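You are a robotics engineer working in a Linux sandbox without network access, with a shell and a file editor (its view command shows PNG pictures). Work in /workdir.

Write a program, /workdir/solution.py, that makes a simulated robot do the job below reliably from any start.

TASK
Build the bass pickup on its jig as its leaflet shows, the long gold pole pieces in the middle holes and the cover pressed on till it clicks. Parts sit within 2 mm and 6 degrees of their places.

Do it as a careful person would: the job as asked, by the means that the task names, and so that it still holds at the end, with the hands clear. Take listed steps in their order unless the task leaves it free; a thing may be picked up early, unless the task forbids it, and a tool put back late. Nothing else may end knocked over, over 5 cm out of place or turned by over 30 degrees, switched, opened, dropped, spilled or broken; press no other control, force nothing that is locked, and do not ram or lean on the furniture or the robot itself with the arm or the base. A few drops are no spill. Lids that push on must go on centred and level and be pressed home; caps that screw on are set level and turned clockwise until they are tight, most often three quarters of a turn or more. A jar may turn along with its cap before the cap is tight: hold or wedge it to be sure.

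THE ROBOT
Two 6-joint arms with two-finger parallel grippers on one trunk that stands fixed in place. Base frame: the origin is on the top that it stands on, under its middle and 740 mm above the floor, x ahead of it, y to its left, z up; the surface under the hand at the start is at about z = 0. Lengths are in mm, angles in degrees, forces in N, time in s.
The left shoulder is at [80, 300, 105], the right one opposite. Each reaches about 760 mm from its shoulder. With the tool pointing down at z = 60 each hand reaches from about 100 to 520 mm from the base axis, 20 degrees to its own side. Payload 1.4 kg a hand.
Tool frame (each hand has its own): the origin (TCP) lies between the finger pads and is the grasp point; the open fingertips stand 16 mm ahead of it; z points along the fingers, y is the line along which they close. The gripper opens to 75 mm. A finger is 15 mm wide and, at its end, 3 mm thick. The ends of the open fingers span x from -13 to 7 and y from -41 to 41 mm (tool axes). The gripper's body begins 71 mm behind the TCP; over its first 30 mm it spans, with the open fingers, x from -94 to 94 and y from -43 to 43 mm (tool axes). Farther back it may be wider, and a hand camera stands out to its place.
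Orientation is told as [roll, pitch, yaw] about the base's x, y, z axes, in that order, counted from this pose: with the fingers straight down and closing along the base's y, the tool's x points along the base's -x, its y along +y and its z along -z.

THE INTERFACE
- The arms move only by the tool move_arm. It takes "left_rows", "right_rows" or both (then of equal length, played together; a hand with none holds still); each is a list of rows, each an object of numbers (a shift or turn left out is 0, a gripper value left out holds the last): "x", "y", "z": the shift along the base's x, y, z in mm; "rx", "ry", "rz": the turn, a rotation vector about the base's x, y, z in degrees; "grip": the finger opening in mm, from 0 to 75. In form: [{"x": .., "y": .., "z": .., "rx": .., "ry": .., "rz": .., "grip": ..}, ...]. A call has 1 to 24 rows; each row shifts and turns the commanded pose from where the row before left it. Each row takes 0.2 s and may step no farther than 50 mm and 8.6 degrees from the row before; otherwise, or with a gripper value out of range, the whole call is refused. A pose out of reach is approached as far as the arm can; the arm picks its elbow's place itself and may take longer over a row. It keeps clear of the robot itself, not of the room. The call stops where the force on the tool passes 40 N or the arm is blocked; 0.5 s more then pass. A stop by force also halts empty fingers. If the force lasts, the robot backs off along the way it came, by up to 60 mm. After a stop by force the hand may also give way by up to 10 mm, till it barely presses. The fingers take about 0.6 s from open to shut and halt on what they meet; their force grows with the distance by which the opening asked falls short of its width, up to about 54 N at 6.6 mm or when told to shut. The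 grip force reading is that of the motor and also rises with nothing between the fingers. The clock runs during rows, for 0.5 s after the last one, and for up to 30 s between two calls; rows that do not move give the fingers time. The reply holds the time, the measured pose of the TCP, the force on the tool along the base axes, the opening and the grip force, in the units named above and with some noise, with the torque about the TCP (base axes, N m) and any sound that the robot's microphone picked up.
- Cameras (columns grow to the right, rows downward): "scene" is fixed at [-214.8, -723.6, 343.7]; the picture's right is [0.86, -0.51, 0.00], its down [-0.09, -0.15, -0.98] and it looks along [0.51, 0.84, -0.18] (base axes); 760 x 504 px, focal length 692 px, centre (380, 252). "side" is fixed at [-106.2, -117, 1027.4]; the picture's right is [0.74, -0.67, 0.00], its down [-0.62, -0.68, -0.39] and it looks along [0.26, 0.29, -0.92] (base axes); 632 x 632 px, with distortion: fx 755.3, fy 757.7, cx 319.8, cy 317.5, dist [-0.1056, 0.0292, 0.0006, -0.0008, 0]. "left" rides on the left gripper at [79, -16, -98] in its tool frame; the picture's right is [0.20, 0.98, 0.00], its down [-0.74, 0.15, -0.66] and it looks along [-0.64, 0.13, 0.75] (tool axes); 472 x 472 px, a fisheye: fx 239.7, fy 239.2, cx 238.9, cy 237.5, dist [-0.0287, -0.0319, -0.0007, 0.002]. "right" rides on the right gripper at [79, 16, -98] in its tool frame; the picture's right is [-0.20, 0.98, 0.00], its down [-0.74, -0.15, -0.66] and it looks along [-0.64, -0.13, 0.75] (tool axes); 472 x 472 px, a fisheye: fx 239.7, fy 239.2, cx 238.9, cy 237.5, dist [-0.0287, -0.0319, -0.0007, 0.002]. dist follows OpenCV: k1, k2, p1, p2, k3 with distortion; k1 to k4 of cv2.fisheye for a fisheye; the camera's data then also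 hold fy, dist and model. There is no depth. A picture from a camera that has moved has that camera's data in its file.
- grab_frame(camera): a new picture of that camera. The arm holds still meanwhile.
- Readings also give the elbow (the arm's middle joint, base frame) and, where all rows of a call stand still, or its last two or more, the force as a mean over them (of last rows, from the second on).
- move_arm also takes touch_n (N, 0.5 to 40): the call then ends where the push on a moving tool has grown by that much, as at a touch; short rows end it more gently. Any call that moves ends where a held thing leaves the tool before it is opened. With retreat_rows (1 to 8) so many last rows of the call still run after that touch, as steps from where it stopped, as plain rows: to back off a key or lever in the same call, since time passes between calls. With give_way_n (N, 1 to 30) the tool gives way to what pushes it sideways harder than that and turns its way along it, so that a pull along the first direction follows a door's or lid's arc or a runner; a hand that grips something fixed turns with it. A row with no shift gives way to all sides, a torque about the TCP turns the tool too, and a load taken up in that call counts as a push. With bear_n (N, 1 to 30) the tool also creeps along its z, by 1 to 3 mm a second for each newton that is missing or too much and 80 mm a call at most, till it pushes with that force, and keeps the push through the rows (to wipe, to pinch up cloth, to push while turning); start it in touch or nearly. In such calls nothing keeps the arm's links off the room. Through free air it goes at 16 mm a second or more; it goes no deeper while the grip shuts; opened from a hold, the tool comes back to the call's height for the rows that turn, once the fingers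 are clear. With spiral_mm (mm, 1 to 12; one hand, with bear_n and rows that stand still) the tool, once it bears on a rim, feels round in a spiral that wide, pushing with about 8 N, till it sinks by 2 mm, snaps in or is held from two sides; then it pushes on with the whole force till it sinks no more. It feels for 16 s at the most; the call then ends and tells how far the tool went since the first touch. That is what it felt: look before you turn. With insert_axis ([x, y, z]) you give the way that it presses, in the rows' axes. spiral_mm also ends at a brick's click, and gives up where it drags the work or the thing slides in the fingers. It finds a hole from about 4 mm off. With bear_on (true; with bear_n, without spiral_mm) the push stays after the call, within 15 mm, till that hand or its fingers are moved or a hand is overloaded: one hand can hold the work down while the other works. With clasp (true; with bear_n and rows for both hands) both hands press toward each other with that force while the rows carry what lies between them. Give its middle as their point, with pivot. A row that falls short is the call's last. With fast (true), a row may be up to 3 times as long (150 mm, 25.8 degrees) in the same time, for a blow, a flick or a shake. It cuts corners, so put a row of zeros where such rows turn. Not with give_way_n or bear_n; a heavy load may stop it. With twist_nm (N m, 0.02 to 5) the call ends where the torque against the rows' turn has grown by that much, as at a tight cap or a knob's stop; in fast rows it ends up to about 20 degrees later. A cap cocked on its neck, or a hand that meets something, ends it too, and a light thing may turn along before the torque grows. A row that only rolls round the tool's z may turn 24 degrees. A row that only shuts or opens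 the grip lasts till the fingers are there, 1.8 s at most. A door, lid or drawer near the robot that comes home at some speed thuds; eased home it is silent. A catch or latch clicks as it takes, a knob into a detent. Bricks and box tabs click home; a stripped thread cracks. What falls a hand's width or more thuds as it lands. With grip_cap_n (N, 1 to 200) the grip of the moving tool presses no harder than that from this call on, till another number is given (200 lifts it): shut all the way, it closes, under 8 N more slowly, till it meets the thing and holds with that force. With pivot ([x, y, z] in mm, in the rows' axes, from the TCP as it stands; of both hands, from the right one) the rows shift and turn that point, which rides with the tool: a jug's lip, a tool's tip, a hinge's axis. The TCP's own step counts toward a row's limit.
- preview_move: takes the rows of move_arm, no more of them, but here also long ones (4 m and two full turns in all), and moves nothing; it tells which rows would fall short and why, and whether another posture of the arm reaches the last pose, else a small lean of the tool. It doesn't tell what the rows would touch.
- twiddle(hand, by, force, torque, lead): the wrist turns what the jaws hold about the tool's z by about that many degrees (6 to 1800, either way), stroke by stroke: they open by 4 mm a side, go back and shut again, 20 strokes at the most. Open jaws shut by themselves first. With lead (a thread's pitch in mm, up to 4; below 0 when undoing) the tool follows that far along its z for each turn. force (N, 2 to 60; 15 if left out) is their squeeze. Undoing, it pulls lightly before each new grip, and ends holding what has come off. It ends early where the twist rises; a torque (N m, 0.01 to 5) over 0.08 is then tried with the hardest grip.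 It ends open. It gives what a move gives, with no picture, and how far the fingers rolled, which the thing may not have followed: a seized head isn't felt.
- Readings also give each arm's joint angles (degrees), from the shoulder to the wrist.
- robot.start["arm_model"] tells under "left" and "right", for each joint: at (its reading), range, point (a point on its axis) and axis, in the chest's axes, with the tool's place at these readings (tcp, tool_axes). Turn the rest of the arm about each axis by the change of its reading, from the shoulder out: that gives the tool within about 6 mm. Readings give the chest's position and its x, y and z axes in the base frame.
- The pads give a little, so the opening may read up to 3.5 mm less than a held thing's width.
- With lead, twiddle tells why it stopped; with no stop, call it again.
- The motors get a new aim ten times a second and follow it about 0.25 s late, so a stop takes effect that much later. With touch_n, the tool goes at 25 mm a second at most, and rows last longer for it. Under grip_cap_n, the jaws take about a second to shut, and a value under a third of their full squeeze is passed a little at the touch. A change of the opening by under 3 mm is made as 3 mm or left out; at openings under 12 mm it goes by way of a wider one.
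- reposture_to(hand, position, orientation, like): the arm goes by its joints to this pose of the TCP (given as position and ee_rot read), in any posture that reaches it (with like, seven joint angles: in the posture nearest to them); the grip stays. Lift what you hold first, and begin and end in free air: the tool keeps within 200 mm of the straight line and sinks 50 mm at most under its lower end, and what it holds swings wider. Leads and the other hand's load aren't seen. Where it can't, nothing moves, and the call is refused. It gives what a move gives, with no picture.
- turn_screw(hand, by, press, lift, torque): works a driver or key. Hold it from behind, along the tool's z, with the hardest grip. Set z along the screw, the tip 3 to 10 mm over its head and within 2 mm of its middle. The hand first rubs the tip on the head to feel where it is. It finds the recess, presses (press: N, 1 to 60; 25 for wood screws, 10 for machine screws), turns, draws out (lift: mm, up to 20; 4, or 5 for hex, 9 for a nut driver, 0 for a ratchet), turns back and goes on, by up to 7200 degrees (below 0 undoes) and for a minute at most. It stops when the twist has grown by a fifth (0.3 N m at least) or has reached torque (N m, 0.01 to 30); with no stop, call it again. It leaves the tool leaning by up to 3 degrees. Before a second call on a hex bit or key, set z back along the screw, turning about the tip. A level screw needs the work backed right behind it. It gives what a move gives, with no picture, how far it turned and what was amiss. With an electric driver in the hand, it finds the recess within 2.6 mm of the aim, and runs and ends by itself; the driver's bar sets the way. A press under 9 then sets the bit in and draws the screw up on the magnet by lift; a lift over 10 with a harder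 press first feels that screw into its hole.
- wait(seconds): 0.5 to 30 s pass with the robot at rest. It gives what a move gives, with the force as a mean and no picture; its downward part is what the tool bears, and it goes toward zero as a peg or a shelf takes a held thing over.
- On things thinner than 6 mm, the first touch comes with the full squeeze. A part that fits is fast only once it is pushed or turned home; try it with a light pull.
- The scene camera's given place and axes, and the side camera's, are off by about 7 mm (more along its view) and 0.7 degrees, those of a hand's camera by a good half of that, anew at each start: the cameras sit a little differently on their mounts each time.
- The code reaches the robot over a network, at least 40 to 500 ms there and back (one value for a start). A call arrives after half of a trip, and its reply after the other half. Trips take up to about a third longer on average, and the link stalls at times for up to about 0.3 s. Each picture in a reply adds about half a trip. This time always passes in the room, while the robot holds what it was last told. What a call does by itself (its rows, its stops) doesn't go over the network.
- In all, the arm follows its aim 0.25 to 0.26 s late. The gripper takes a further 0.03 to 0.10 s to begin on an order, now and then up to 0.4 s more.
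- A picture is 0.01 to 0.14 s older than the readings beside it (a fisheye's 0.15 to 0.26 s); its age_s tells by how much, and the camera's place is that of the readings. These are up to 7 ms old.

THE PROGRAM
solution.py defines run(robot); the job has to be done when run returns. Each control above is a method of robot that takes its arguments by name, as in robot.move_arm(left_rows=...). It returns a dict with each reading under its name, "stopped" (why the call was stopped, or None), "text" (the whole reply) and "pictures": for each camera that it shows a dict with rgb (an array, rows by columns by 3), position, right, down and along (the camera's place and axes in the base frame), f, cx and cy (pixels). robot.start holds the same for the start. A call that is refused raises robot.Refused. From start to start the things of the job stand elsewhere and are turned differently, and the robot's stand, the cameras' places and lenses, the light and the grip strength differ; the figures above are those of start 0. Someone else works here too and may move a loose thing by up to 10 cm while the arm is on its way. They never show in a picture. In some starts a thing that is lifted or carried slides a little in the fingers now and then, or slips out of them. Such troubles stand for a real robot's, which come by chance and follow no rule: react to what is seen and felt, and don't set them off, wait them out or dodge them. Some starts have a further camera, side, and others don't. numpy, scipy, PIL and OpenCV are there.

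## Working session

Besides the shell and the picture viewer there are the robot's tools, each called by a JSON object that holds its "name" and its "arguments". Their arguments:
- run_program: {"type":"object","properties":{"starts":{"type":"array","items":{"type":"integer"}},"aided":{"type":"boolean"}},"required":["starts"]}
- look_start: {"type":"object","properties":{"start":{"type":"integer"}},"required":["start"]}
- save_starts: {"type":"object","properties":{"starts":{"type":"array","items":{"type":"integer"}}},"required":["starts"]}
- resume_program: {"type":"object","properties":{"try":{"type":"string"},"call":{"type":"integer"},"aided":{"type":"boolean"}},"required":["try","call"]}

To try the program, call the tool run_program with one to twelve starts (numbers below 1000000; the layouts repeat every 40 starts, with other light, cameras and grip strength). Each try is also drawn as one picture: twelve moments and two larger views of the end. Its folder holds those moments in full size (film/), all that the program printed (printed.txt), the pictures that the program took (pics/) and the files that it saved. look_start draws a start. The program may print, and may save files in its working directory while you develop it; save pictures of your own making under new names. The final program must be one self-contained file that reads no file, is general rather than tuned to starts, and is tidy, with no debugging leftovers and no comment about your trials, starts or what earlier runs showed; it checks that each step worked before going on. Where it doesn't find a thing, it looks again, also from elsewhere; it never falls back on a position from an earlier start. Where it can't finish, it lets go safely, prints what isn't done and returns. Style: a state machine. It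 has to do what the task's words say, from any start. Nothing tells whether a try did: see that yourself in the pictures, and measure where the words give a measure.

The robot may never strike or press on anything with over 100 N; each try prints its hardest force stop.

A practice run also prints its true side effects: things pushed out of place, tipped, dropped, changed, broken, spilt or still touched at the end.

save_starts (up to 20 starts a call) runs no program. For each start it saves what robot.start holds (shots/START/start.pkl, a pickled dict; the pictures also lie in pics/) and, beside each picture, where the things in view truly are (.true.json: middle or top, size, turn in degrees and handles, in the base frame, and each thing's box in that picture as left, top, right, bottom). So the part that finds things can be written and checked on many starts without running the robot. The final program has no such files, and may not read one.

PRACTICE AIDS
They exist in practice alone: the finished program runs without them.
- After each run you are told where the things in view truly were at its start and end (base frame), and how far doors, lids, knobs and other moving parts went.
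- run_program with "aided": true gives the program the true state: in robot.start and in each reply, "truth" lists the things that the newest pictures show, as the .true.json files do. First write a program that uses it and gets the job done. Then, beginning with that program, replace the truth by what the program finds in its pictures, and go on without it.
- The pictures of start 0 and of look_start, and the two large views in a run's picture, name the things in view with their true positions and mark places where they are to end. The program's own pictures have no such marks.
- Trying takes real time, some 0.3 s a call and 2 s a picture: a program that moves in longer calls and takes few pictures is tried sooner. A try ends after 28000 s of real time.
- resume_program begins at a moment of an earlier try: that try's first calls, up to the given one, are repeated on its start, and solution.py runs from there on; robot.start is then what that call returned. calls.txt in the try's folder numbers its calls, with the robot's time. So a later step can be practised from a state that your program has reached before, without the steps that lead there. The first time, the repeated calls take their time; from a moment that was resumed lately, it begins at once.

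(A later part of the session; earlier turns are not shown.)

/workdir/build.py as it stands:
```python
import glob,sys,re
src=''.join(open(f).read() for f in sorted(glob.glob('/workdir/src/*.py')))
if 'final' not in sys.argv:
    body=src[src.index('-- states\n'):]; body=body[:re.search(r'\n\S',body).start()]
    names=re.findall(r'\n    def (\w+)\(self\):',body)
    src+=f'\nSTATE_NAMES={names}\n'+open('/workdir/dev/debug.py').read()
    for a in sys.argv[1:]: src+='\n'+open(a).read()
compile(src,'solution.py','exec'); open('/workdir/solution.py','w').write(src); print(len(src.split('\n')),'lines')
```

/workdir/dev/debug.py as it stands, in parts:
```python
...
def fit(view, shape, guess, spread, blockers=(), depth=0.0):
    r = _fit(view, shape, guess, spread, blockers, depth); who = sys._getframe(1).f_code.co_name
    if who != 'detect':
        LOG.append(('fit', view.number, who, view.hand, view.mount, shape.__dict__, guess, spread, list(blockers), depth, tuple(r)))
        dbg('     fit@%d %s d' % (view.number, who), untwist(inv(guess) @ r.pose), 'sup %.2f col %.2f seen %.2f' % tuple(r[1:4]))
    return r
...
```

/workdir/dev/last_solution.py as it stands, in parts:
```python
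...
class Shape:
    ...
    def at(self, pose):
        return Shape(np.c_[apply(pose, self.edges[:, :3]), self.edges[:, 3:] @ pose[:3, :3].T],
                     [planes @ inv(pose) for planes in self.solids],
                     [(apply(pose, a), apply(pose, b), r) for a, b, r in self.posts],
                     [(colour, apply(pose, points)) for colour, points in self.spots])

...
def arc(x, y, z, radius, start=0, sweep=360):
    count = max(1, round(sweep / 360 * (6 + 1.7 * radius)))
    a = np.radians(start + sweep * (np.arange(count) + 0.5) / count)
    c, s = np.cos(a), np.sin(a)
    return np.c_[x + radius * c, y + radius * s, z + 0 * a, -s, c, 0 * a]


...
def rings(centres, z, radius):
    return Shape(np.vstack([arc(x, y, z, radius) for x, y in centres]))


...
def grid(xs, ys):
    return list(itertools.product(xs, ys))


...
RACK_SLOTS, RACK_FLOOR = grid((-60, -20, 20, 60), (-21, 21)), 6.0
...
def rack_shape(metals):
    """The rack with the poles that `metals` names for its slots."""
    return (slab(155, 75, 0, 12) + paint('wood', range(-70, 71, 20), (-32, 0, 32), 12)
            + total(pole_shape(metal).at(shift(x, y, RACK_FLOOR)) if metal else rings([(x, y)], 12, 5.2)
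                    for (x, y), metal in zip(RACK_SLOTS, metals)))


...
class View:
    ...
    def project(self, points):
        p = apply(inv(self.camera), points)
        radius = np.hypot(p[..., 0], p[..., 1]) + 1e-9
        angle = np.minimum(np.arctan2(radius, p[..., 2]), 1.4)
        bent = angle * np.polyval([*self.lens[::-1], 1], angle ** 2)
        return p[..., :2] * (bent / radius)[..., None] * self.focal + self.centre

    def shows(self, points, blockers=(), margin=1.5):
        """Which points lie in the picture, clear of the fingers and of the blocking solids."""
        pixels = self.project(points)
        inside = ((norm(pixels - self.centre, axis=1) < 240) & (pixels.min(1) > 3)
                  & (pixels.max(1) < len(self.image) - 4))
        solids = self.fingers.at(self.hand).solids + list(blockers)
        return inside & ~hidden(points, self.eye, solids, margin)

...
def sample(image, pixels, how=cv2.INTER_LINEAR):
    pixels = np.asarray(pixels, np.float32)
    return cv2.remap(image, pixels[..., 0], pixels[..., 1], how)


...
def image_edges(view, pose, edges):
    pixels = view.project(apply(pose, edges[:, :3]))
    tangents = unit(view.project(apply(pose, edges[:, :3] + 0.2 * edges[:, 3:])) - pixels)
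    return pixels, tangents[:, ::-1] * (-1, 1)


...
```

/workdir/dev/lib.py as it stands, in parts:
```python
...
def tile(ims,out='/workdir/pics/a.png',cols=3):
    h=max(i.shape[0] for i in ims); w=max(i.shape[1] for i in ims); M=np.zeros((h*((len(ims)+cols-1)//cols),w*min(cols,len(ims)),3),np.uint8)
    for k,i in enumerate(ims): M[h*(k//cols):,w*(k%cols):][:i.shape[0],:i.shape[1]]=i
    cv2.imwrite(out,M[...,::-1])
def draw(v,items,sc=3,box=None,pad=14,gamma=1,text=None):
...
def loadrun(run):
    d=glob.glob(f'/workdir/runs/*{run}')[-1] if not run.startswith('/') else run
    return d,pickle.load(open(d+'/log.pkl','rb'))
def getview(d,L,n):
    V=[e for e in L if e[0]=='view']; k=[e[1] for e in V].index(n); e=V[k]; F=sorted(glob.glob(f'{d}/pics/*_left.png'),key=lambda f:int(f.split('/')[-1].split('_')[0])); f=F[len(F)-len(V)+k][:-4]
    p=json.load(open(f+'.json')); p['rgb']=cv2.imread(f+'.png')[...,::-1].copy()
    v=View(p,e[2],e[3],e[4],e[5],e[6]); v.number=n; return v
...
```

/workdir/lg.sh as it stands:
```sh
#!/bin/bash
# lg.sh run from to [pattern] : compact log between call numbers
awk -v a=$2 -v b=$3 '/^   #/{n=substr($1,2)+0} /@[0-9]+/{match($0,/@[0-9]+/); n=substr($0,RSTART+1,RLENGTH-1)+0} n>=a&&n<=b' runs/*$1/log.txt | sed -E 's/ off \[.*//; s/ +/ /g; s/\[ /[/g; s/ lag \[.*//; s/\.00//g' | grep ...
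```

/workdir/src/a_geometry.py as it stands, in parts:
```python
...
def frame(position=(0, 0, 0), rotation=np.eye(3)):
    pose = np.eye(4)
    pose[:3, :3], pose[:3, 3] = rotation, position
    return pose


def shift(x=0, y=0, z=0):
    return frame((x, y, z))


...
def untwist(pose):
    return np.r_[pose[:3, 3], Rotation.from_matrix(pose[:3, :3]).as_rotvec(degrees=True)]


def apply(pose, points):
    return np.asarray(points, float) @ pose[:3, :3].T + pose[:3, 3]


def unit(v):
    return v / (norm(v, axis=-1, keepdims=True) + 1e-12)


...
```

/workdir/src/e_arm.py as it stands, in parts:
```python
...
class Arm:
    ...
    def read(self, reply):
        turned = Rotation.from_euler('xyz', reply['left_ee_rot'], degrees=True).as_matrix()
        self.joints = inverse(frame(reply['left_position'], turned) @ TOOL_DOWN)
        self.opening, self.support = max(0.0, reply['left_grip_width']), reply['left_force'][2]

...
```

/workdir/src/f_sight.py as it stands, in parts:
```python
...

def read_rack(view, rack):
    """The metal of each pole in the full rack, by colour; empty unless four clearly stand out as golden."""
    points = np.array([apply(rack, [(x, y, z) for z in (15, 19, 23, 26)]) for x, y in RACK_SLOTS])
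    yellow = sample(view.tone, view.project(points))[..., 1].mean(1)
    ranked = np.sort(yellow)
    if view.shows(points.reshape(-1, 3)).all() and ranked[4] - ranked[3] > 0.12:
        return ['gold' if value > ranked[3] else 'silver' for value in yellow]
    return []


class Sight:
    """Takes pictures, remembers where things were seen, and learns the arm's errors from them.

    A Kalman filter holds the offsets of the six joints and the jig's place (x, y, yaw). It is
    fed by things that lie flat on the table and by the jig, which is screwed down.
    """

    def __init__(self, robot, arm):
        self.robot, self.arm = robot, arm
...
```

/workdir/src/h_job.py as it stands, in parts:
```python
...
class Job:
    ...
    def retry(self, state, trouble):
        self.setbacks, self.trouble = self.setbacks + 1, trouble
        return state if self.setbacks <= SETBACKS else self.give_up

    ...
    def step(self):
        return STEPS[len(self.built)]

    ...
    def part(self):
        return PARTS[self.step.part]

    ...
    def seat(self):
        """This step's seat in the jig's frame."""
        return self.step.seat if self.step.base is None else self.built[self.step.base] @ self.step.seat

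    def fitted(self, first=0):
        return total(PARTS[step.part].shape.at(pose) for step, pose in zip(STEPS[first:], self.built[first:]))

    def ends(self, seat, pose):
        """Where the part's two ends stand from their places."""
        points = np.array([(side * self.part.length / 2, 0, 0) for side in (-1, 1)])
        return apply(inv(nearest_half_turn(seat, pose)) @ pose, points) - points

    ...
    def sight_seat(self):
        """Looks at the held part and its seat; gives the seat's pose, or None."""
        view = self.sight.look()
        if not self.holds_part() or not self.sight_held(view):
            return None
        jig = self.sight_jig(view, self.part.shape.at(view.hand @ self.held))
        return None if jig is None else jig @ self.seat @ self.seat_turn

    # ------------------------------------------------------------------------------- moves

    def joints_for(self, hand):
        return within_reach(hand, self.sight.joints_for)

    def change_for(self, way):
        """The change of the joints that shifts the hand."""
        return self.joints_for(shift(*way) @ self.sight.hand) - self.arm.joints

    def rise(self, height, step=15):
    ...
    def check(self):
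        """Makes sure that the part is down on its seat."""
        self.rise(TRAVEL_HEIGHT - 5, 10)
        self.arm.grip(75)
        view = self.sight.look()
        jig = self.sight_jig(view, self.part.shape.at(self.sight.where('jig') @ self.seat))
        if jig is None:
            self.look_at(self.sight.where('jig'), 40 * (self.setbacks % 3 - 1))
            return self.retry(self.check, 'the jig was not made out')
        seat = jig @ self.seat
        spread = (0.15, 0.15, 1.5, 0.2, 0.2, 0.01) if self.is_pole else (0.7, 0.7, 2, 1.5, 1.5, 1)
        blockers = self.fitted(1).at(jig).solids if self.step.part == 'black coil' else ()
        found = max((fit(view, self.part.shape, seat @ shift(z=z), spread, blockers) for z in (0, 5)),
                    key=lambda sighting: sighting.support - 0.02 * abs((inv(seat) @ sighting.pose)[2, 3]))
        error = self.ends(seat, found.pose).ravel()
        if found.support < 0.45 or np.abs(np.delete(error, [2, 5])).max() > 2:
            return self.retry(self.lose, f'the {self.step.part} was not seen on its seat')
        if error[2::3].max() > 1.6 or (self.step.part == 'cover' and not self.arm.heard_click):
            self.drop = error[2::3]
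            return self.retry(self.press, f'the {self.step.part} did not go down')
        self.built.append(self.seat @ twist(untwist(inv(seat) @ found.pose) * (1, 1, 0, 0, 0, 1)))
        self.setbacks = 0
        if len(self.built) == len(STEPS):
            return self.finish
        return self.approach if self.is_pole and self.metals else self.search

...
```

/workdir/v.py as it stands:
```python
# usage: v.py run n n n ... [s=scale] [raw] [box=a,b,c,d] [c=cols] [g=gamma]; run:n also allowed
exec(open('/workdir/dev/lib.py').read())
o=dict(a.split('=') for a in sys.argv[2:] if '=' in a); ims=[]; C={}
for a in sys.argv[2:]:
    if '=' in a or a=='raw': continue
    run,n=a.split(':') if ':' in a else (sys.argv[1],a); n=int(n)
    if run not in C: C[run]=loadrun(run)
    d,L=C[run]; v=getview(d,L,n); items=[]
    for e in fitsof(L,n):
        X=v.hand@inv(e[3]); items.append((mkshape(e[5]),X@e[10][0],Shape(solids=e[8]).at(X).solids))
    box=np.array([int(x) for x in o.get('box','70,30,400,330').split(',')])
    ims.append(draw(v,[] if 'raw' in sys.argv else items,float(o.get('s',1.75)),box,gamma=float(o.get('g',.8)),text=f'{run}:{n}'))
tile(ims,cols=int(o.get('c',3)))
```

View /workdir/pics/b.png

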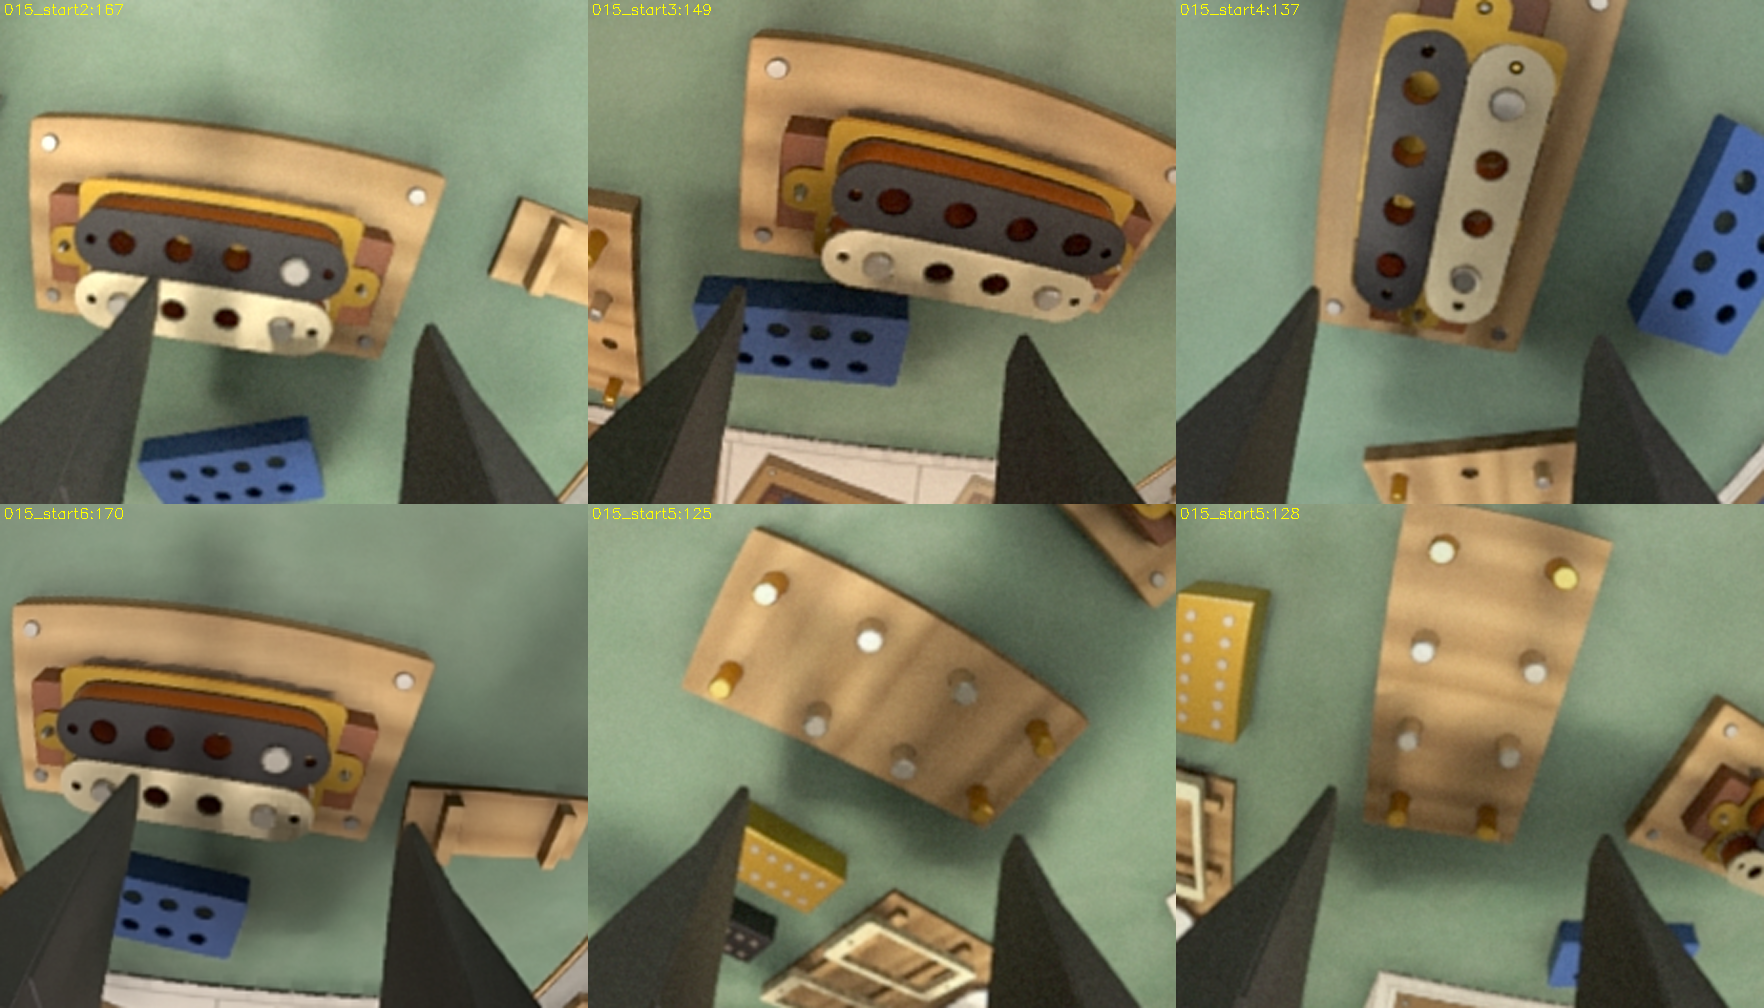

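```bash
cd /workdir && cat > dev/t20.py <<'EOF'
exec(open('/workdir/dev/lib.py').read())
ims=[]
for run in ['012_start13','013_start1','013_start13','015_start2','015_start3','015_start4','015_start6']:
    d,L=loadrun(run); done=set()
    for e in L:
        if e[0]=='fit' and e[2] in('<genexpr>','check') and len(e[5]['posts'])==1 and e[1] not in done:
            done.add(e[1]); v=getview(d,L,e[1]); v.hand=e[3]; seat=e[6]; top=e[5]['posts'][0][1][2]+0.9
            out=[]
            for r in (3.9,4.3,4.7):
                zs=np.arange(-7,12,.5); sc=[]
                for z in zs:
                    px,n=image_edges(v,seat@shift(z=top+z),arc(0,0,0,r))
                    a,b=(sample(np.sqrt(v.image+10),(px+s*n)[None])[0] for s in (-.9,.9))
                    sc.append(np.minimum(norm(a-b,axis=1),1.5).mean())
                sc=np.array(sc); out.append('%5.1f %.2f'%(zs[sc.argmax()],sc.max()))
            c=sample(v.tone,v.project(apply(seat,[(0,0,top),(0,0,16)]))[None])[0]
            ang=np.degrees(np.arccos(unit(v.eye-apply(seat,(0,0,top)))[2]))
            print(run,e[1],top,'ang %.0f'%ang,out,c[0],c[1])
            p=v.project(apply(seat,(0,0,top))).round().astype(int)
            ims.append(draw(v,[(rings([(0,0)],top,4.3),seat)],5,np.r_[p-20,p+20],gamma=.8,text=f'{run[-7:]}:{e[1]}'))
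tile(ims,cols=8)
EOF
python dev/t20.py
```

```text
013_start1 114 20.0 ang 39 [' -0.5 1.16', ' -1.0 1.28', ' -1.0 1.34'] [-0.24 -0.08 -0.02] [-0.22 -0.10  0.05]
013_start1 141 20.0 ang 35 ['  0.5 1.14', ' -1.0 1.28', ' -1.5 1.32'] [-0.25 -0.09 -0.24] [-0.25 -0.09 -0.21]
013_start1 185 20.0 ang 40 [' -2.0 1.48', ' -2.5 1.50', ' -3.0 1.50'] [-0.24 -0.08 -0.08] [-0.23 -0.10 -0.04]
013_start1 216 20.0 ang 35 [' -2.0 1.50', ' -2.5 1.50', ' -3.0 1.50'] [-0.24 -0.08 -0.17] [-0.24 -0.10 -0.18]
013_start13 128 20.0 ang 30 [' -1.0 1.39', '  0.0 1.41', ' -2.5 1.50'] [-0.23 -0.12  0.19] [-0.23 -0.12  0.21]
013_start13 154 20.0 ang 30 ['  0.5 1.50', '  0.0 1.43', ' -2.5 1.50'] [-0.22 -0.11  0.12] [-0.22 -0.12  0.15]
013_start13 182 20.0 ang 29 [' -2.5 1.50', ' -3.0 1.50', ' -3.0 1.50'] [-0.22 -0.11  0.20] [-0.22 -0.12  0.23]
013_start13 208 20.0 ang 31 [' -2.0 1.50', ' -2.5 1.50', ' -3.0 1.50'] [-0.22 -0.11  0.13] [-0.22 -0.12  0.18]
013_start13 234 22.0 ang 30 ['  1.0 1.44', ' -1.5 1.42', ' -0.5 1.39'] [-0.47  0.86 -0.08] [-0.47  0.84 -0.12]
013_start13 260 22.0 ang 30 ['  0.0 1.41', ' -2.0 1.44', ' -1.0 1.45'] [-0.47  0.85 -0.12] [-0.47  0.81 -0.16]
013_start13 298 22.0 ang 30 [' -2.0 1.50', ' -2.5 1.50', ' -3.5 1.50'] [-0.46  0.85 -0.07] [-0.45  0.71 -0.10]
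013_start13 328 22.0 ang 30 [' -1.5 1.50', ' -2.0 1.50', ' -2.5 1.50'] [-0.47  0.84 -0.13] [-0.45  0.75 -0.22]
015_start2 125 20.0 ang 29 [' -0.5 1.42', ' -0.5 1.39', ' -3.5 1.50'] [-0.22 -0.11  0.23] [-0.23 -0.12  0.25]
015_start2 146 20.0 ang 30 ['  0.0 1.40', ' -0.5 1.45', ' -2.5 1.50'] [-0.22 -0.12  0.21] [-0.22 -0.12  0.23]
015_start2 167 20.0 ang 30 [' -3.0 1.50', ' -3.5 1.50', ' -4.0 1.50'] [-0.22 -0.11  0.21] [-0.22 -0.12  0.24]
015_start3 127 20.0 ang 40 ['  0.0 1.28', ' -2.0 1.37', ' -1.5 1.41'] [-0.24 -0.09 -0.09] [-0.23 -0.09 -0.03]
015_start3 149 20.0 ang 44 [' -6.0 1.05', ' -4.0 1.10', ' -1.5 1.14'] [-0.25 -0.03 -0.22] [-0.25 -0.09 -0.17]
015_start4 115 20.0 ang 29 [' -1.5 1.33', ' -1.5 1.35', ' -3.5 1.43'] [-0.22 -0.11  0.21] [-0.22 -0.11  0.23]
015_start4 137 20.0 ang 31 ['  0.0 1.49', ' -4.5 1.31', ' -4.5 1.36'] [-0.23 -0.07 -0.66] [-0.25 -0.06 -0.69]
015_start6 123 20.0 ang 33 [' -1.0 1.39', ' -0.5 1.41', ' -3.0 1.49'] [-0.22 -0.10  0.18] [-0.22 -0.11  0.19]
015_start6 146 20.0 ang 29 [' -1.0 1.44', ' -1.0 1.42', ' -3.0 1.50'] [-0.22 -0.12  0.20] [-0.22 -0.12  0.22]
015_start6 170 20.0 ang 33 [' -2.5 1.50', ' -3.0 1.50', ' -3.5 1.50'] [-0.22 -0.11  0.20] [-0.22 -0.11  0.22]
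```

View /workdir/pics/a.png

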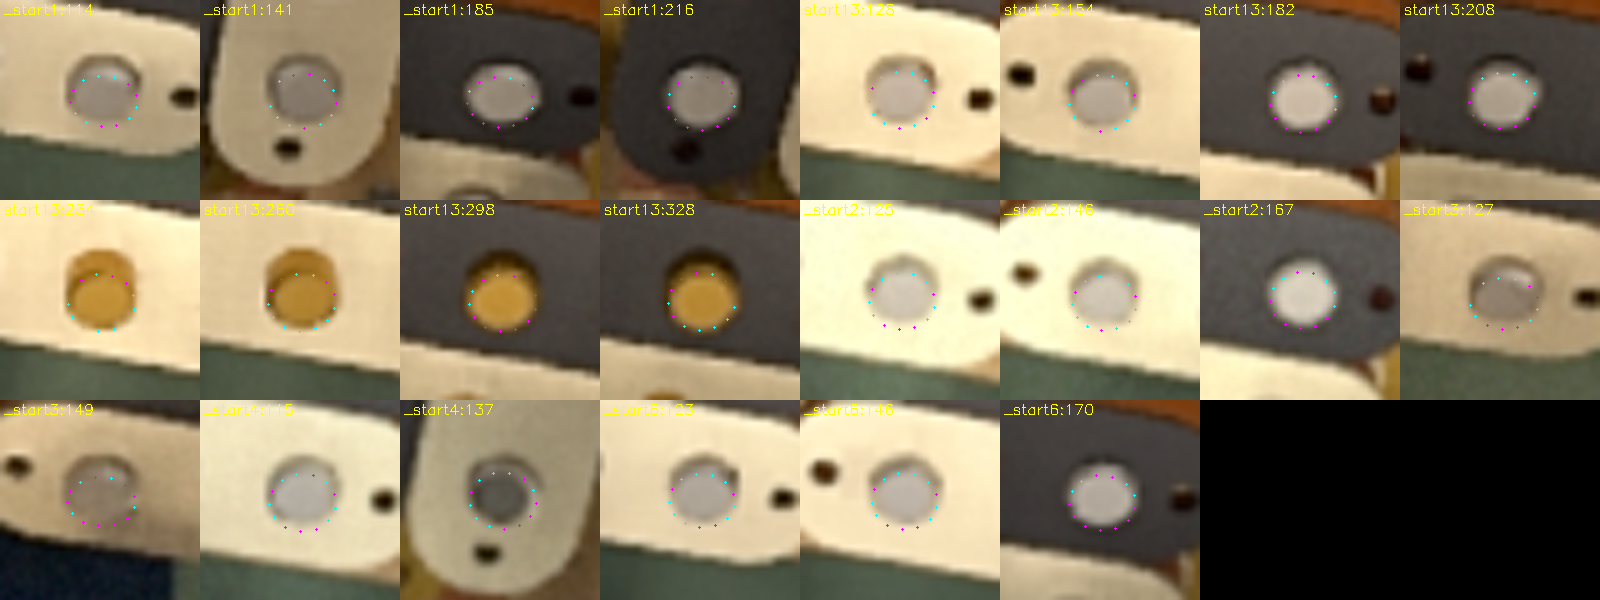

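```bash
cd /workdir && cat > dev/t21.py <<'EOF'
exec(open('/workdir/dev/lib.py').read())
import re
def pole_rise(view, top):
    rim = top + 4.3 * unit((top - view.eye) * (1, 1, 0))
    rises = np.arange(-5, 8, 0.25)
    tones = sample(view.tone, view.project(rim + rises[:, None] * (0, 0, 1))[None])[0]
    change = norm(tones - tones[0], axis=1)
    return rises[np.argmax(change > 0.08)]
def red(v,top):
    pts=top+np.c_[grid((-2,0,2),(-2,0,2)),np.zeros(9)]
    return sample(v.tone,v.project(pts)[None])[0][:,0].min()
for run in ['013_start1','013_start13','015_start2','015_start3','015_start4','015_start6']:
    d,L=loadrun(run); done=set()
    for e in L:
        if e[0]=='fit' and e[2] in('<genexpr>','check') and len(e[5]['posts'])==1 and e[1] not in done:
            done.add(e[1]); v=getview(d,L,e[1]); v.hand=e[3]; seat=e[6]; top=e[5]['posts'][0][1][2]+0.9
            t=apply(seat,(0,0,top))
            print(run,e[1],top,pole_rise(v,t),pole_rise(v,t-(0,0,5)),'red %.2f'%red(v,t),np.array([red(v,apply(seat,(x,y,top))) for x,y in((19,0),(-19,0),(0,24),(0,-24))]))
for d in sorted(glob.glob('/workdir/runs/01[2-5]_*')):
    d,L=loadrun(d); n=0
    for m in re.finditer(r'detect@(\d+) rack \[(.*?)\].* d(\d+)',open(d+'/log.txt').read()):
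        if int(m[3])>260 or n>3: continue
        n+=1
        p=np.array(m[2].split(),float); v=getview(d,L,int(m[1])); rack=frame(p[:3],Rotation.from_euler('xyz',p[3:],degrees=True).as_matrix())
        rack=fit(v,rack_shape(()),rack,(2,2,2,1,1,1)).pose
        pts=np.array([apply(rack,[(x,y,z) for z in range(11,29,2)]) for x,y in RACK_SLOTS])
        y=sample(v.tone,v.project(pts))[...,1]
        print(d[-11:],m[1],y.max(1),y[:,1:].max(1), v.shows(pts.reshape(-1,3)).all())
EOF
python dev/t21.py
```

```text
013_start1 114 20.0 -1.25 -3.25 red -0.26 [-1.18 -0.45 -0.03 -1.28]
013_start1 141 20.0 -1.75 2.5 red -0.26 [-0.57 -1.17 -0.25 -1.42]
013_start1 185 20.0 -2.5 2.25 red -0.24 [-1.20 -0.55 -0.28 -0.82]
013_start1 216 20.0 -2.5 2.5 red -0.24 [-0.46 -1.22 -0.27 -0.44]
013_start13 128 20.0 -2.0 2.0 red -0.24 [-1.23 -0.45 -0.03 -1.04]
013_start13 154 20.0 -1.75 3.25 red -0.25 [-0.49 -1.26 -0.03 -1.12]
013_start13 182 20.0 -3.0 1.75 red -0.22 [-1.23 -0.52 -0.26 -0.51]
013_start13 208 20.0 -2.5 2.25 red -0.22 [-0.51 -1.20 -0.26 -0.53]
013_start13 234 22.0 -2.75 2.0 red -0.47 [-1.21 -0.25 -0.02 -1.00]
013_start13 260 22.0 -3.25 1.75 red -0.48 [-0.25 -0.47 -0.00 -1.04]
013_start13 298 22.0 -3.75 0.5 red -0.46 [-1.20 -0.24 -0.50 -0.50]
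013_start13 328 22.0 -3.5 1.25 red -0.47 [-0.27 -0.46 -0.50 -0.49]
015_start2 125 20.0 -2.75 2.25 red -0.23 [-1.16 -0.45 -0.03 -0.98]
015_start2 146 20.0 -2.5 2.75 red -0.24 [-0.48 -1.17 -0.02 -1.07]
015_start2 167 20.0 -3.25 1.5 red -0.23 [-1.18 -0.50 -0.27 -0.49]
015_start3 127 20.0 -2.25 -2.25 red -0.26 [-1.20 -0.45 -0.03 -1.27]
015_start3 149 20.0 -0.5 -2.75 red -0.28 [-0.35 -0.91  0.03 -1.29]
015_start4 115 20.0 -2.75 2.25 red -0.25 [-1.23 -0.45 -0.03 -0.96]
015_start4 137 20.0 -3.0 1.25 red -0.27 [-0.76 -1.15 -0.38 -1.32]
015_start6 123 20.0 -2.0 3.0 red -0.24 [-1.35 -0.46 -0.02 -1.14]
015_start6 146 20.0 -2.5 2.5 red -0.24 [-0.48 -1.21 -0.01 -0.97]
015_start6 170 20.0 -2.75 1.75 red -0.22 [-1.33 -0.48 -0.26 -0.52]
/013_start1 88 [ 1.45  1.09  0.27  0.19  0.25  0.24  1.46  1.45] [ 1.44  1.09  0.26  0.06  0.24  0.22  1.46  1.45] True
/013_start1 117 [ 1.45  1.08  0.45  0.17  0.26  0.26  1.56  1.41] [ 1.45  1.08  0.45  0.07  0.26  0.23  1.56  1.40] True
/013_start1 143 [ 1.51  1.18  0.46  0.50  0.27  0.25  1.42  1.51] [ 1.48  1.18  0.46  0.50  0.26  0.21  1.42  1.51] True
/013_start1 188 [ 1.53  1.09  0.52  0.51  0.40  0.26  1.43  1.50] [ 1.53  1.09  0.52  0.51  0.40  0.25  1.43  1.50] True
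013_start13 3 [-0.22 -0.23  0.20  0.23  0.24  0.23  0.21  0.22] [-0.22 -0.23  0.20  0.23  0.24  0.23  0.21  0.22] False
013_start13 102 [ 1.22  0.17  0.24  0.07  0.29  0.25  1.46  1.53] [ 1.22  0.17  0.17 -0.03  0.29  0.21  1.46  1.53] True
013_start13 130 [ 1.25  0.19  0.50  0.23  0.34  0.28  1.41  1.55] [ 1.25  0.19  0.50  0.13  0.33  0.25  1.41  1.55] True
013_start13 156 [ 1.34  0.17  0.48  0.43  0.33  0.27  1.39  1.60] [ 1.34  0.17  0.48  0.43  0.32  0.27  1.39  1.60] TrueTraceback (most recent call last):
  File "/workdir/dev/t21.py", line 20, in <module>
    d,L=loadrun(d); n=0
        ~~~~~~~^^^
  File "<string>", line 32, in loadrun
FileNotFoundError: [Errno 2] No such file or directory: '/workdir/runs/014_start1/log.pkl'
```

```bash
cd /workdir && sed -i "s#01\[2-5\]_\*#01[35]_*#" dev/t21.py && python dev/t21.py | tail -n +31; python v.py 013_start13 102 130 raw box=100,40,380,300 s=3
```

```text
/015_start2 3 [ 0.20  0.19  0.21  0.20  0.00  0.00  0.00  0.00] [ 0.20  0.19  0.20  0.20  0.00  0.00  0.00  0.00] False
/015_start2 7 [ 1.57 -0.22  0.29 -0.17  0.32 -0.12  1.04  0.00] [ 1.57 -0.22  0.28 -0.17  0.28 -0.12  0.98  0.00] False
/015_start2 91 [ 1.42  1.48  0.26  0.26  0.16 -0.01  0.96  0.06] [ 1.42  1.48  0.22  0.20  0.06 -0.10  0.81  0.06] True
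/015_start2 93 [ 1.63  1.43  0.33  0.15  0.36  0.08  1.67  1.32] [ 1.63  1.41  0.30  0.04  0.31 -0.02  1.67  1.32] True
/015_start3 91 [ 1.42  1.34  0.31  0.27  0.23  0.26  0.50  1.37] [ 1.42  1.34  0.31  0.25  0.12  0.23  0.38  1.37] True
/015_start4 89 [ 1.45  1.08  0.27  0.13  0.25  0.26  1.49  1.44] [ 1.45  1.08  0.25  0.03  0.23  0.18  1.49  1.44] True
/015_start5 11 [-0.15 -0.21  0.31  0.30  0.29  0.28  1.66  1.63] [-0.19 -0.21  0.19  0.30  0.27  0.28  1.66  1.63] False
/015_start5 89 [ 1.32  0.67  0.25 -0.03  0.27  0.17  1.52  1.51] [ 1.30  0.37  0.20 -0.11  0.25  0.09  1.52  1.51] True
/015_start5 92 [-0.07  0.54  0.08  0.16  0.29  0.27  1.60  1.52] [-0.07  0.42 -0.01  0.07  0.24  0.23  1.60  1.52] True
/015_start5 98 [ 1.38  0.75  0.24  0.04  0.22  0.21  1.69  1.70] [ 1.36  0.54  0.20 -0.06  0.20  0.14  1.69  1.70] True
/015_start6 104 [ 1.21  0.66  0.26 -0.01  0.27  0.23  1.38  1.50] [ 1.21  0.43  0.19 -0.08  0.25  0.16  1.38  1.50] True
```

View /workdir/pics/a.png

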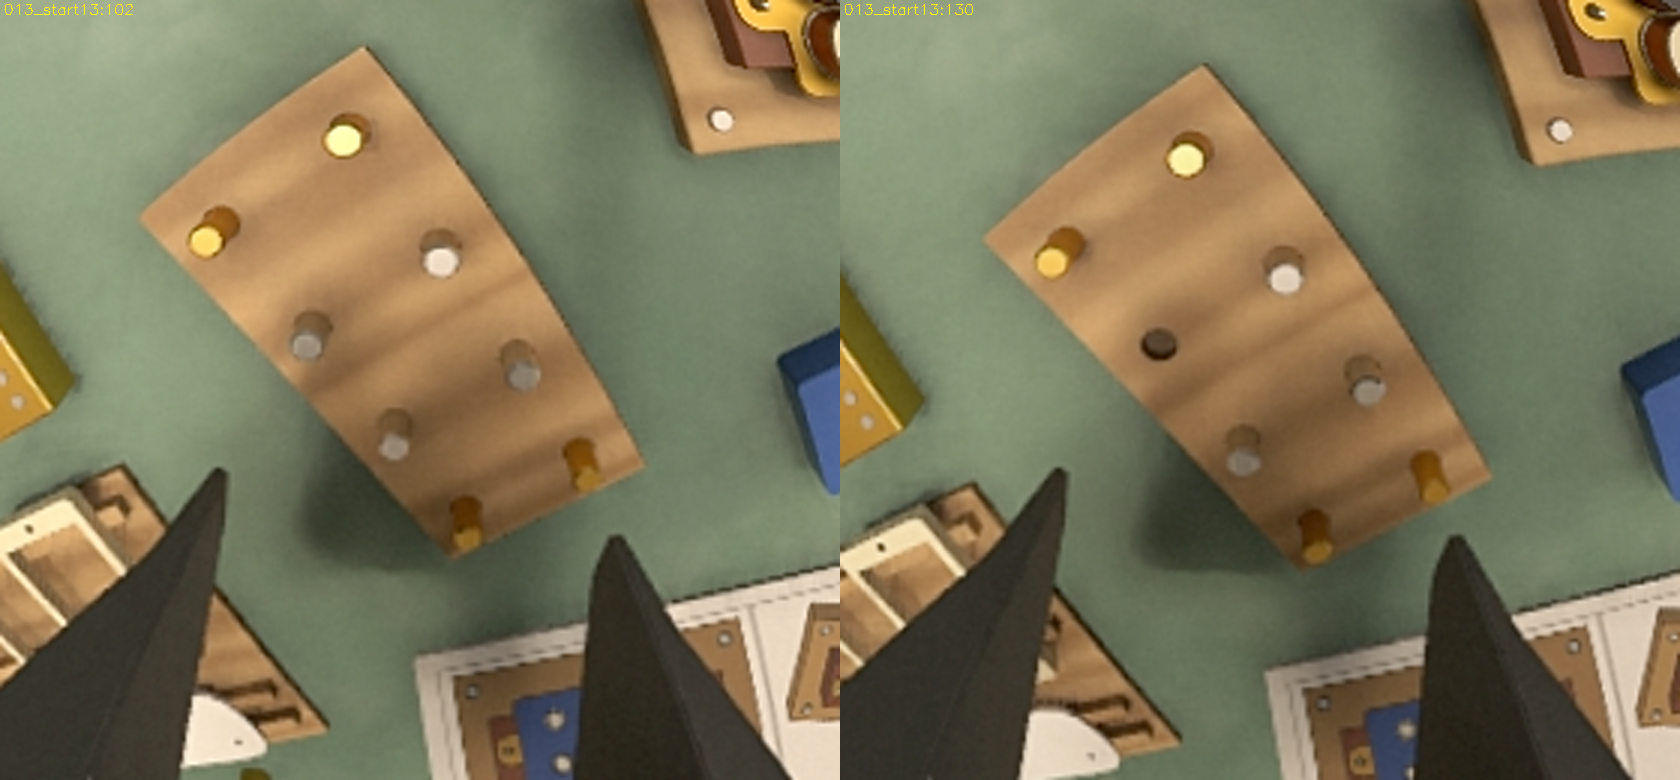

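```bash
cd /workdir && python - <<'EOF'
import re
p='src/f_sight.py'; s=open(p).read()
a=s.index('def read_rack'); b=s.index('class Sight:')
s=s[:a]+'''def tones_at(view, points):
    return sample(view.tone, view.project(points)[None])[0]


def read_rack(view, rack):
    """The metal of each pole in the full rack; empty unless just four of them show a golden side."""
    skin = np.vstack([arc(0, 0, z, 4)[:, :3] for z in (14, 18, 22, 26)])
    skins = [apply(rack, skin + (x, y, 0)) for x, y in RACK_SLOTS]
    metals = ['gold' if tones_at(view, points)[:, 1].max() > 0.75 else 'silver' for points in skins]
    return metals if metals.count('gold') == 4 and view.shows(np.vstack(skins)).all() else []


def pole_rise(view, top):
    """How far a pole's top stands above the point `top`; None if the copper wall of the empty hole shows."""
    if tones_at(view, top + np.c_[grid((-2, 0, 2), (-2, 0, 2)), np.zeros(9)])[:, 0].min() < -0.75:
        return None
    rises = np.arange(-3, 10, 0.25)
    tones = tones_at(view, top + 3.2 * unit((top - view.eye) * (1, 1, 0)) + rises[:, None] * (0, 0, 1))
    return rises[np.argmax(norm(tones - tones[0], axis=1) > 0.08)]


'''+s[b:]
open(p,'w').write(s)
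p='src/h_job.py'; s=open(p).read()
a=s.index('        seat = jig @ self.seat\n        spread'); b=s.index('        if error[2::3].max() > 1.6')
s=s[:a]+'''        seat = jig @ self.seat
        pose = self.sight_placed(view, jig)
        if pose is None:
            return self.retry(self.lose, f'the {self.step.part} was not seen on its seat')
        error = self.ends(seat, pose).ravel()
'''+s[b:]
s=s.replace("untwist(inv(seat) @ found.pose) * (1, 1, 0, 0, 0, 1)","untwist(inv(seat) @ pose) * (1, 1, 0, 0, 0, 1)")
s=s.replace('''    # ------------------------------------------------------------------------------- moves
''','''    def sight_placed(self, view, jig):
        """The pose of the part that was let go over its seat, or None if it isn't there."""
        seat = jig @ self.seat
        if self.is_pole:
            rise = pole_rise(view, apply(seat, (0, 0, self.part.top)))
            return None if rise is None else seat @ shift(z=rise if rise > 2.5 else 0)
        blockers = self.fitted(1).at(jig).solids if self.step.part == 'black coil' else ()
        found = max((fit(view, self.part.shape, seat @ shift(z=z), (0.7, 0.7, 2, 1.5, 1.5, 1), blockers) for z in (0, 5)),
                    key=lambda sighting: sighting.support - 0.02 * abs((inv(seat) @ sighting.pose)[2, 3]))
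        return found.pose if found.support > 0.45 and np.abs(self.ends(seat, found.pose)[:, :2]).max() < 2 else None

    # ------------------------------------------------------------------------------- moves
''')
open(p,'w').write(s)
EOF
cat > dev/t22.py <<'EOF'
exec(open('/workdir/dev/lib.py').read())
import re
A=[];B=[]
for run in ['013_start1','013_start13','015_start2','015_start3','015_start4','015_start6']:
    d,L=loadrun(run); done=set()
    for e in L:
        if e[0]=='fit' and e[2] in('<genexpr>','check') and len(e[5]['posts'])==1 and e[1] not in done:
            done.add(e[1]); v=getview(d,L,e[1]); v.hand=e[3]; seat=e[6]; top=e[5]['posts'][0][1][2]+0.9
            t=apply(seat,(0,0,top)); A.append(pole_rise(v,t)); B.append(pole_rise(v,t-(0,0,5)))
print(A,B,sep='\n')
for d in sorted(glob.glob('/workdir/runs/01[35]_*')):
    d,L=loadrun(d); n=0
    for m in re.finditer(r'detect@(\d+) rack \[(.*?)\].* d(\d+)',open(d+'/log.txt').read()):
        if int(m[3])>260 or n>3: continue
        n+=1
        p=np.array(m[2].split(),float); v=getview(d,L,int(m[1])); rack=frame(p[:3],Rotation.from_euler('xyz',p[3:],degrees=True).as_matrix())
        rack=fit(v,rack_shape(()),rack,(2,2,2,1,1,1)).pose
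        skin = np.vstack([arc(0, 0, z, 4)[:, :3] for z in (14, 18, 22, 26)])
        print(d[-11:],m[1],np.array([tones_at(v,apply(rack,skin+(x,y,0)))[:,1].max() for x,y in RACK_SLOTS]),len(read_rack(v,rack)))
EOF
python dev/t22.py | sed 's/np.float64//g'; ./lg.sh 015_start1 18 60
```

```text
[(0.0), (0.0), (-1.25), (-1.0), (-0.25), (0.25), (-1.0), (-0.75), (-1.0), (-1.25), (-1.75), (-1.5), (-0.75), (-0.75), (-1.25), (-0.75), (0.75), (-0.75), (-1.25), (-0.5), (-0.5), (-1.25)]
[(3.25), (4.0), (3.5), (4.25), (4.0), (5.0), (3.75), (4.0), (3.75), (3.75), (2.5), (3.0), (4.25), (4.5), (3.25), (4.5), (-1.0), (4.25), (3.25), (4.5), (4.5), (3.25)]
/013_start1 88 [ 1.44  1.08  0.29  0.31  0.30  0.27  1.46  1.46] 8
/013_start1 117 [ 1.48  1.06  0.46  0.32  0.31  0.28  1.56  1.51] 8
/013_start1 143 [ 1.48  1.13  0.52  0.48  0.29  0.31  1.35  1.52] 8
/013_start1 188 [ 1.52  1.10  0.51  0.50  0.45  0.30  1.47  1.57] 8
013_start13 3 [-0.16 -0.20  0.21  0.23  0.26  0.26  0.22  0.23] 0
013_start13 102 [ 1.11  0.75  0.29  0.33  0.36  0.33  1.46  1.58] 8
013_start13 130 [ 1.27  0.89  0.46  0.34  0.37  0.34  1.43  1.56] 8
013_start13 156 [ 1.32  0.84  0.48  0.41  0.38  0.34  1.36  1.57] 8
/015_start2 3 [ 0.21  0.20  0.34  0.22  0.18  0.00  0.00  0.00] 0
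/015_start2 7 [ 1.53 -0.15  0.31 -0.17  0.37 -0.04  1.08  0.00] 0
/015_start2 91 [ 1.38  1.53  0.31  0.31  0.34  0.29  1.07  0.49] 0
/015_start2 93 [ 1.58  1.49  0.42  0.32  0.39  0.30  1.64  1.30] 8
/015_start3 91 [ 1.39  1.30  0.37  0.33  0.31  0.37  0.93  1.36] 8
/015_start4 89 [ 1.45  1.06  0.27  0.31  0.31  0.30  1.48  1.57] 8
/015_start5 11 [-0.10 -0.19  0.33  0.32  0.34  0.31  1.64  1.66] 0
/015_start5 89 [ 1.36  0.92  0.26  0.33  0.35  0.31  1.52  1.50] 8
/015_start5 92 [ 0.55  0.98  0.28  0.33  0.33  0.34  1.58  1.54] 0
/015_start5 98 [ 1.42  0.96  0.31  0.32  0.26  0.30  1.69  1.68] 8
/015_start6 104 [ 1.22  0.91  0.31  0.29  0.32  0.27  1.38  1.47] 8
 #18 t49 move n7 [214.1, 313.2, 26.1] F [0.8, -0.4, 6.6] g 67.0 0.0 
 #19 t51 move n2 [213.8, 313.2, 25.3] F [-1.6, -0.6, 6.7] g 52.9 58.7 
 fit@20 sight_source d [0.14 2.10 -0.21 0.29 0.09 -0.67] sup 0.90 col 0.71 seen 0.88
 #21 t54 move n6 [215.8, 313.6, 39.5] F [0.6, -1.1, -4.8] g 52.9 58.6 
STATE align 0
 #22 t55 move n6 [218.5, 312.9, 94.0] F [0.7, 0.4, -4.8] g 52.9 59.1 
 fit@23 sight_held d [0 0.02 0.12 0.53 -0.07 0] sup 0.89 col 0.74 seen 0.88
 #24 t59 move n22 [256.0, 177.4, 95.7] F [-1.3, -0.4, -0.3] g 0.0 41.2 stopped in row 9 (left hand): the held thing left the tool; the commanded pose is now the measured 
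 arrive q [54 23 97 75 99 -33] miss [-8.38 -13.61 9.05 1.66 2.12 4.67]
RETRY 0 the arm was stopped (stopped in row 9 (left hand): the held thing left the tool; the commanded pose is now the measured one)
STATE recover 0
STATE give_up 0
```

```bash
cd /workdir && sed -i 's/max() > 0.75 else/max() > 0.62 else/' src/f_sight.py && ls runs/015_start1 runs/015_start1/film; cat runs/015_start1/calls.txt | tail -8 | cut -c1-300; python build.py
```

```text
runs/015_start1:
calls.txt
film
film.png
log.pkl
log.txt
pics
printed.txt
solution.py

runs/015_start1/film:
00_0s.png
01_7s.png
02_15s.png
03_15s.png
04_23s.png
05_31s.png
06_37s.png
07_44s.png
08_49s.png
09_49s.png
10_55s.png
11_59s.png
17 46.8 s grab_frame
18 49.1 s move_arm
19 51.0 s move_arm
20 51.4 s grab_frame
21 53.5 s move_arm
22 55.4 s move_arm
23 55.6 s grab_frame
24 58.6 s move_arm
1339 lines
```

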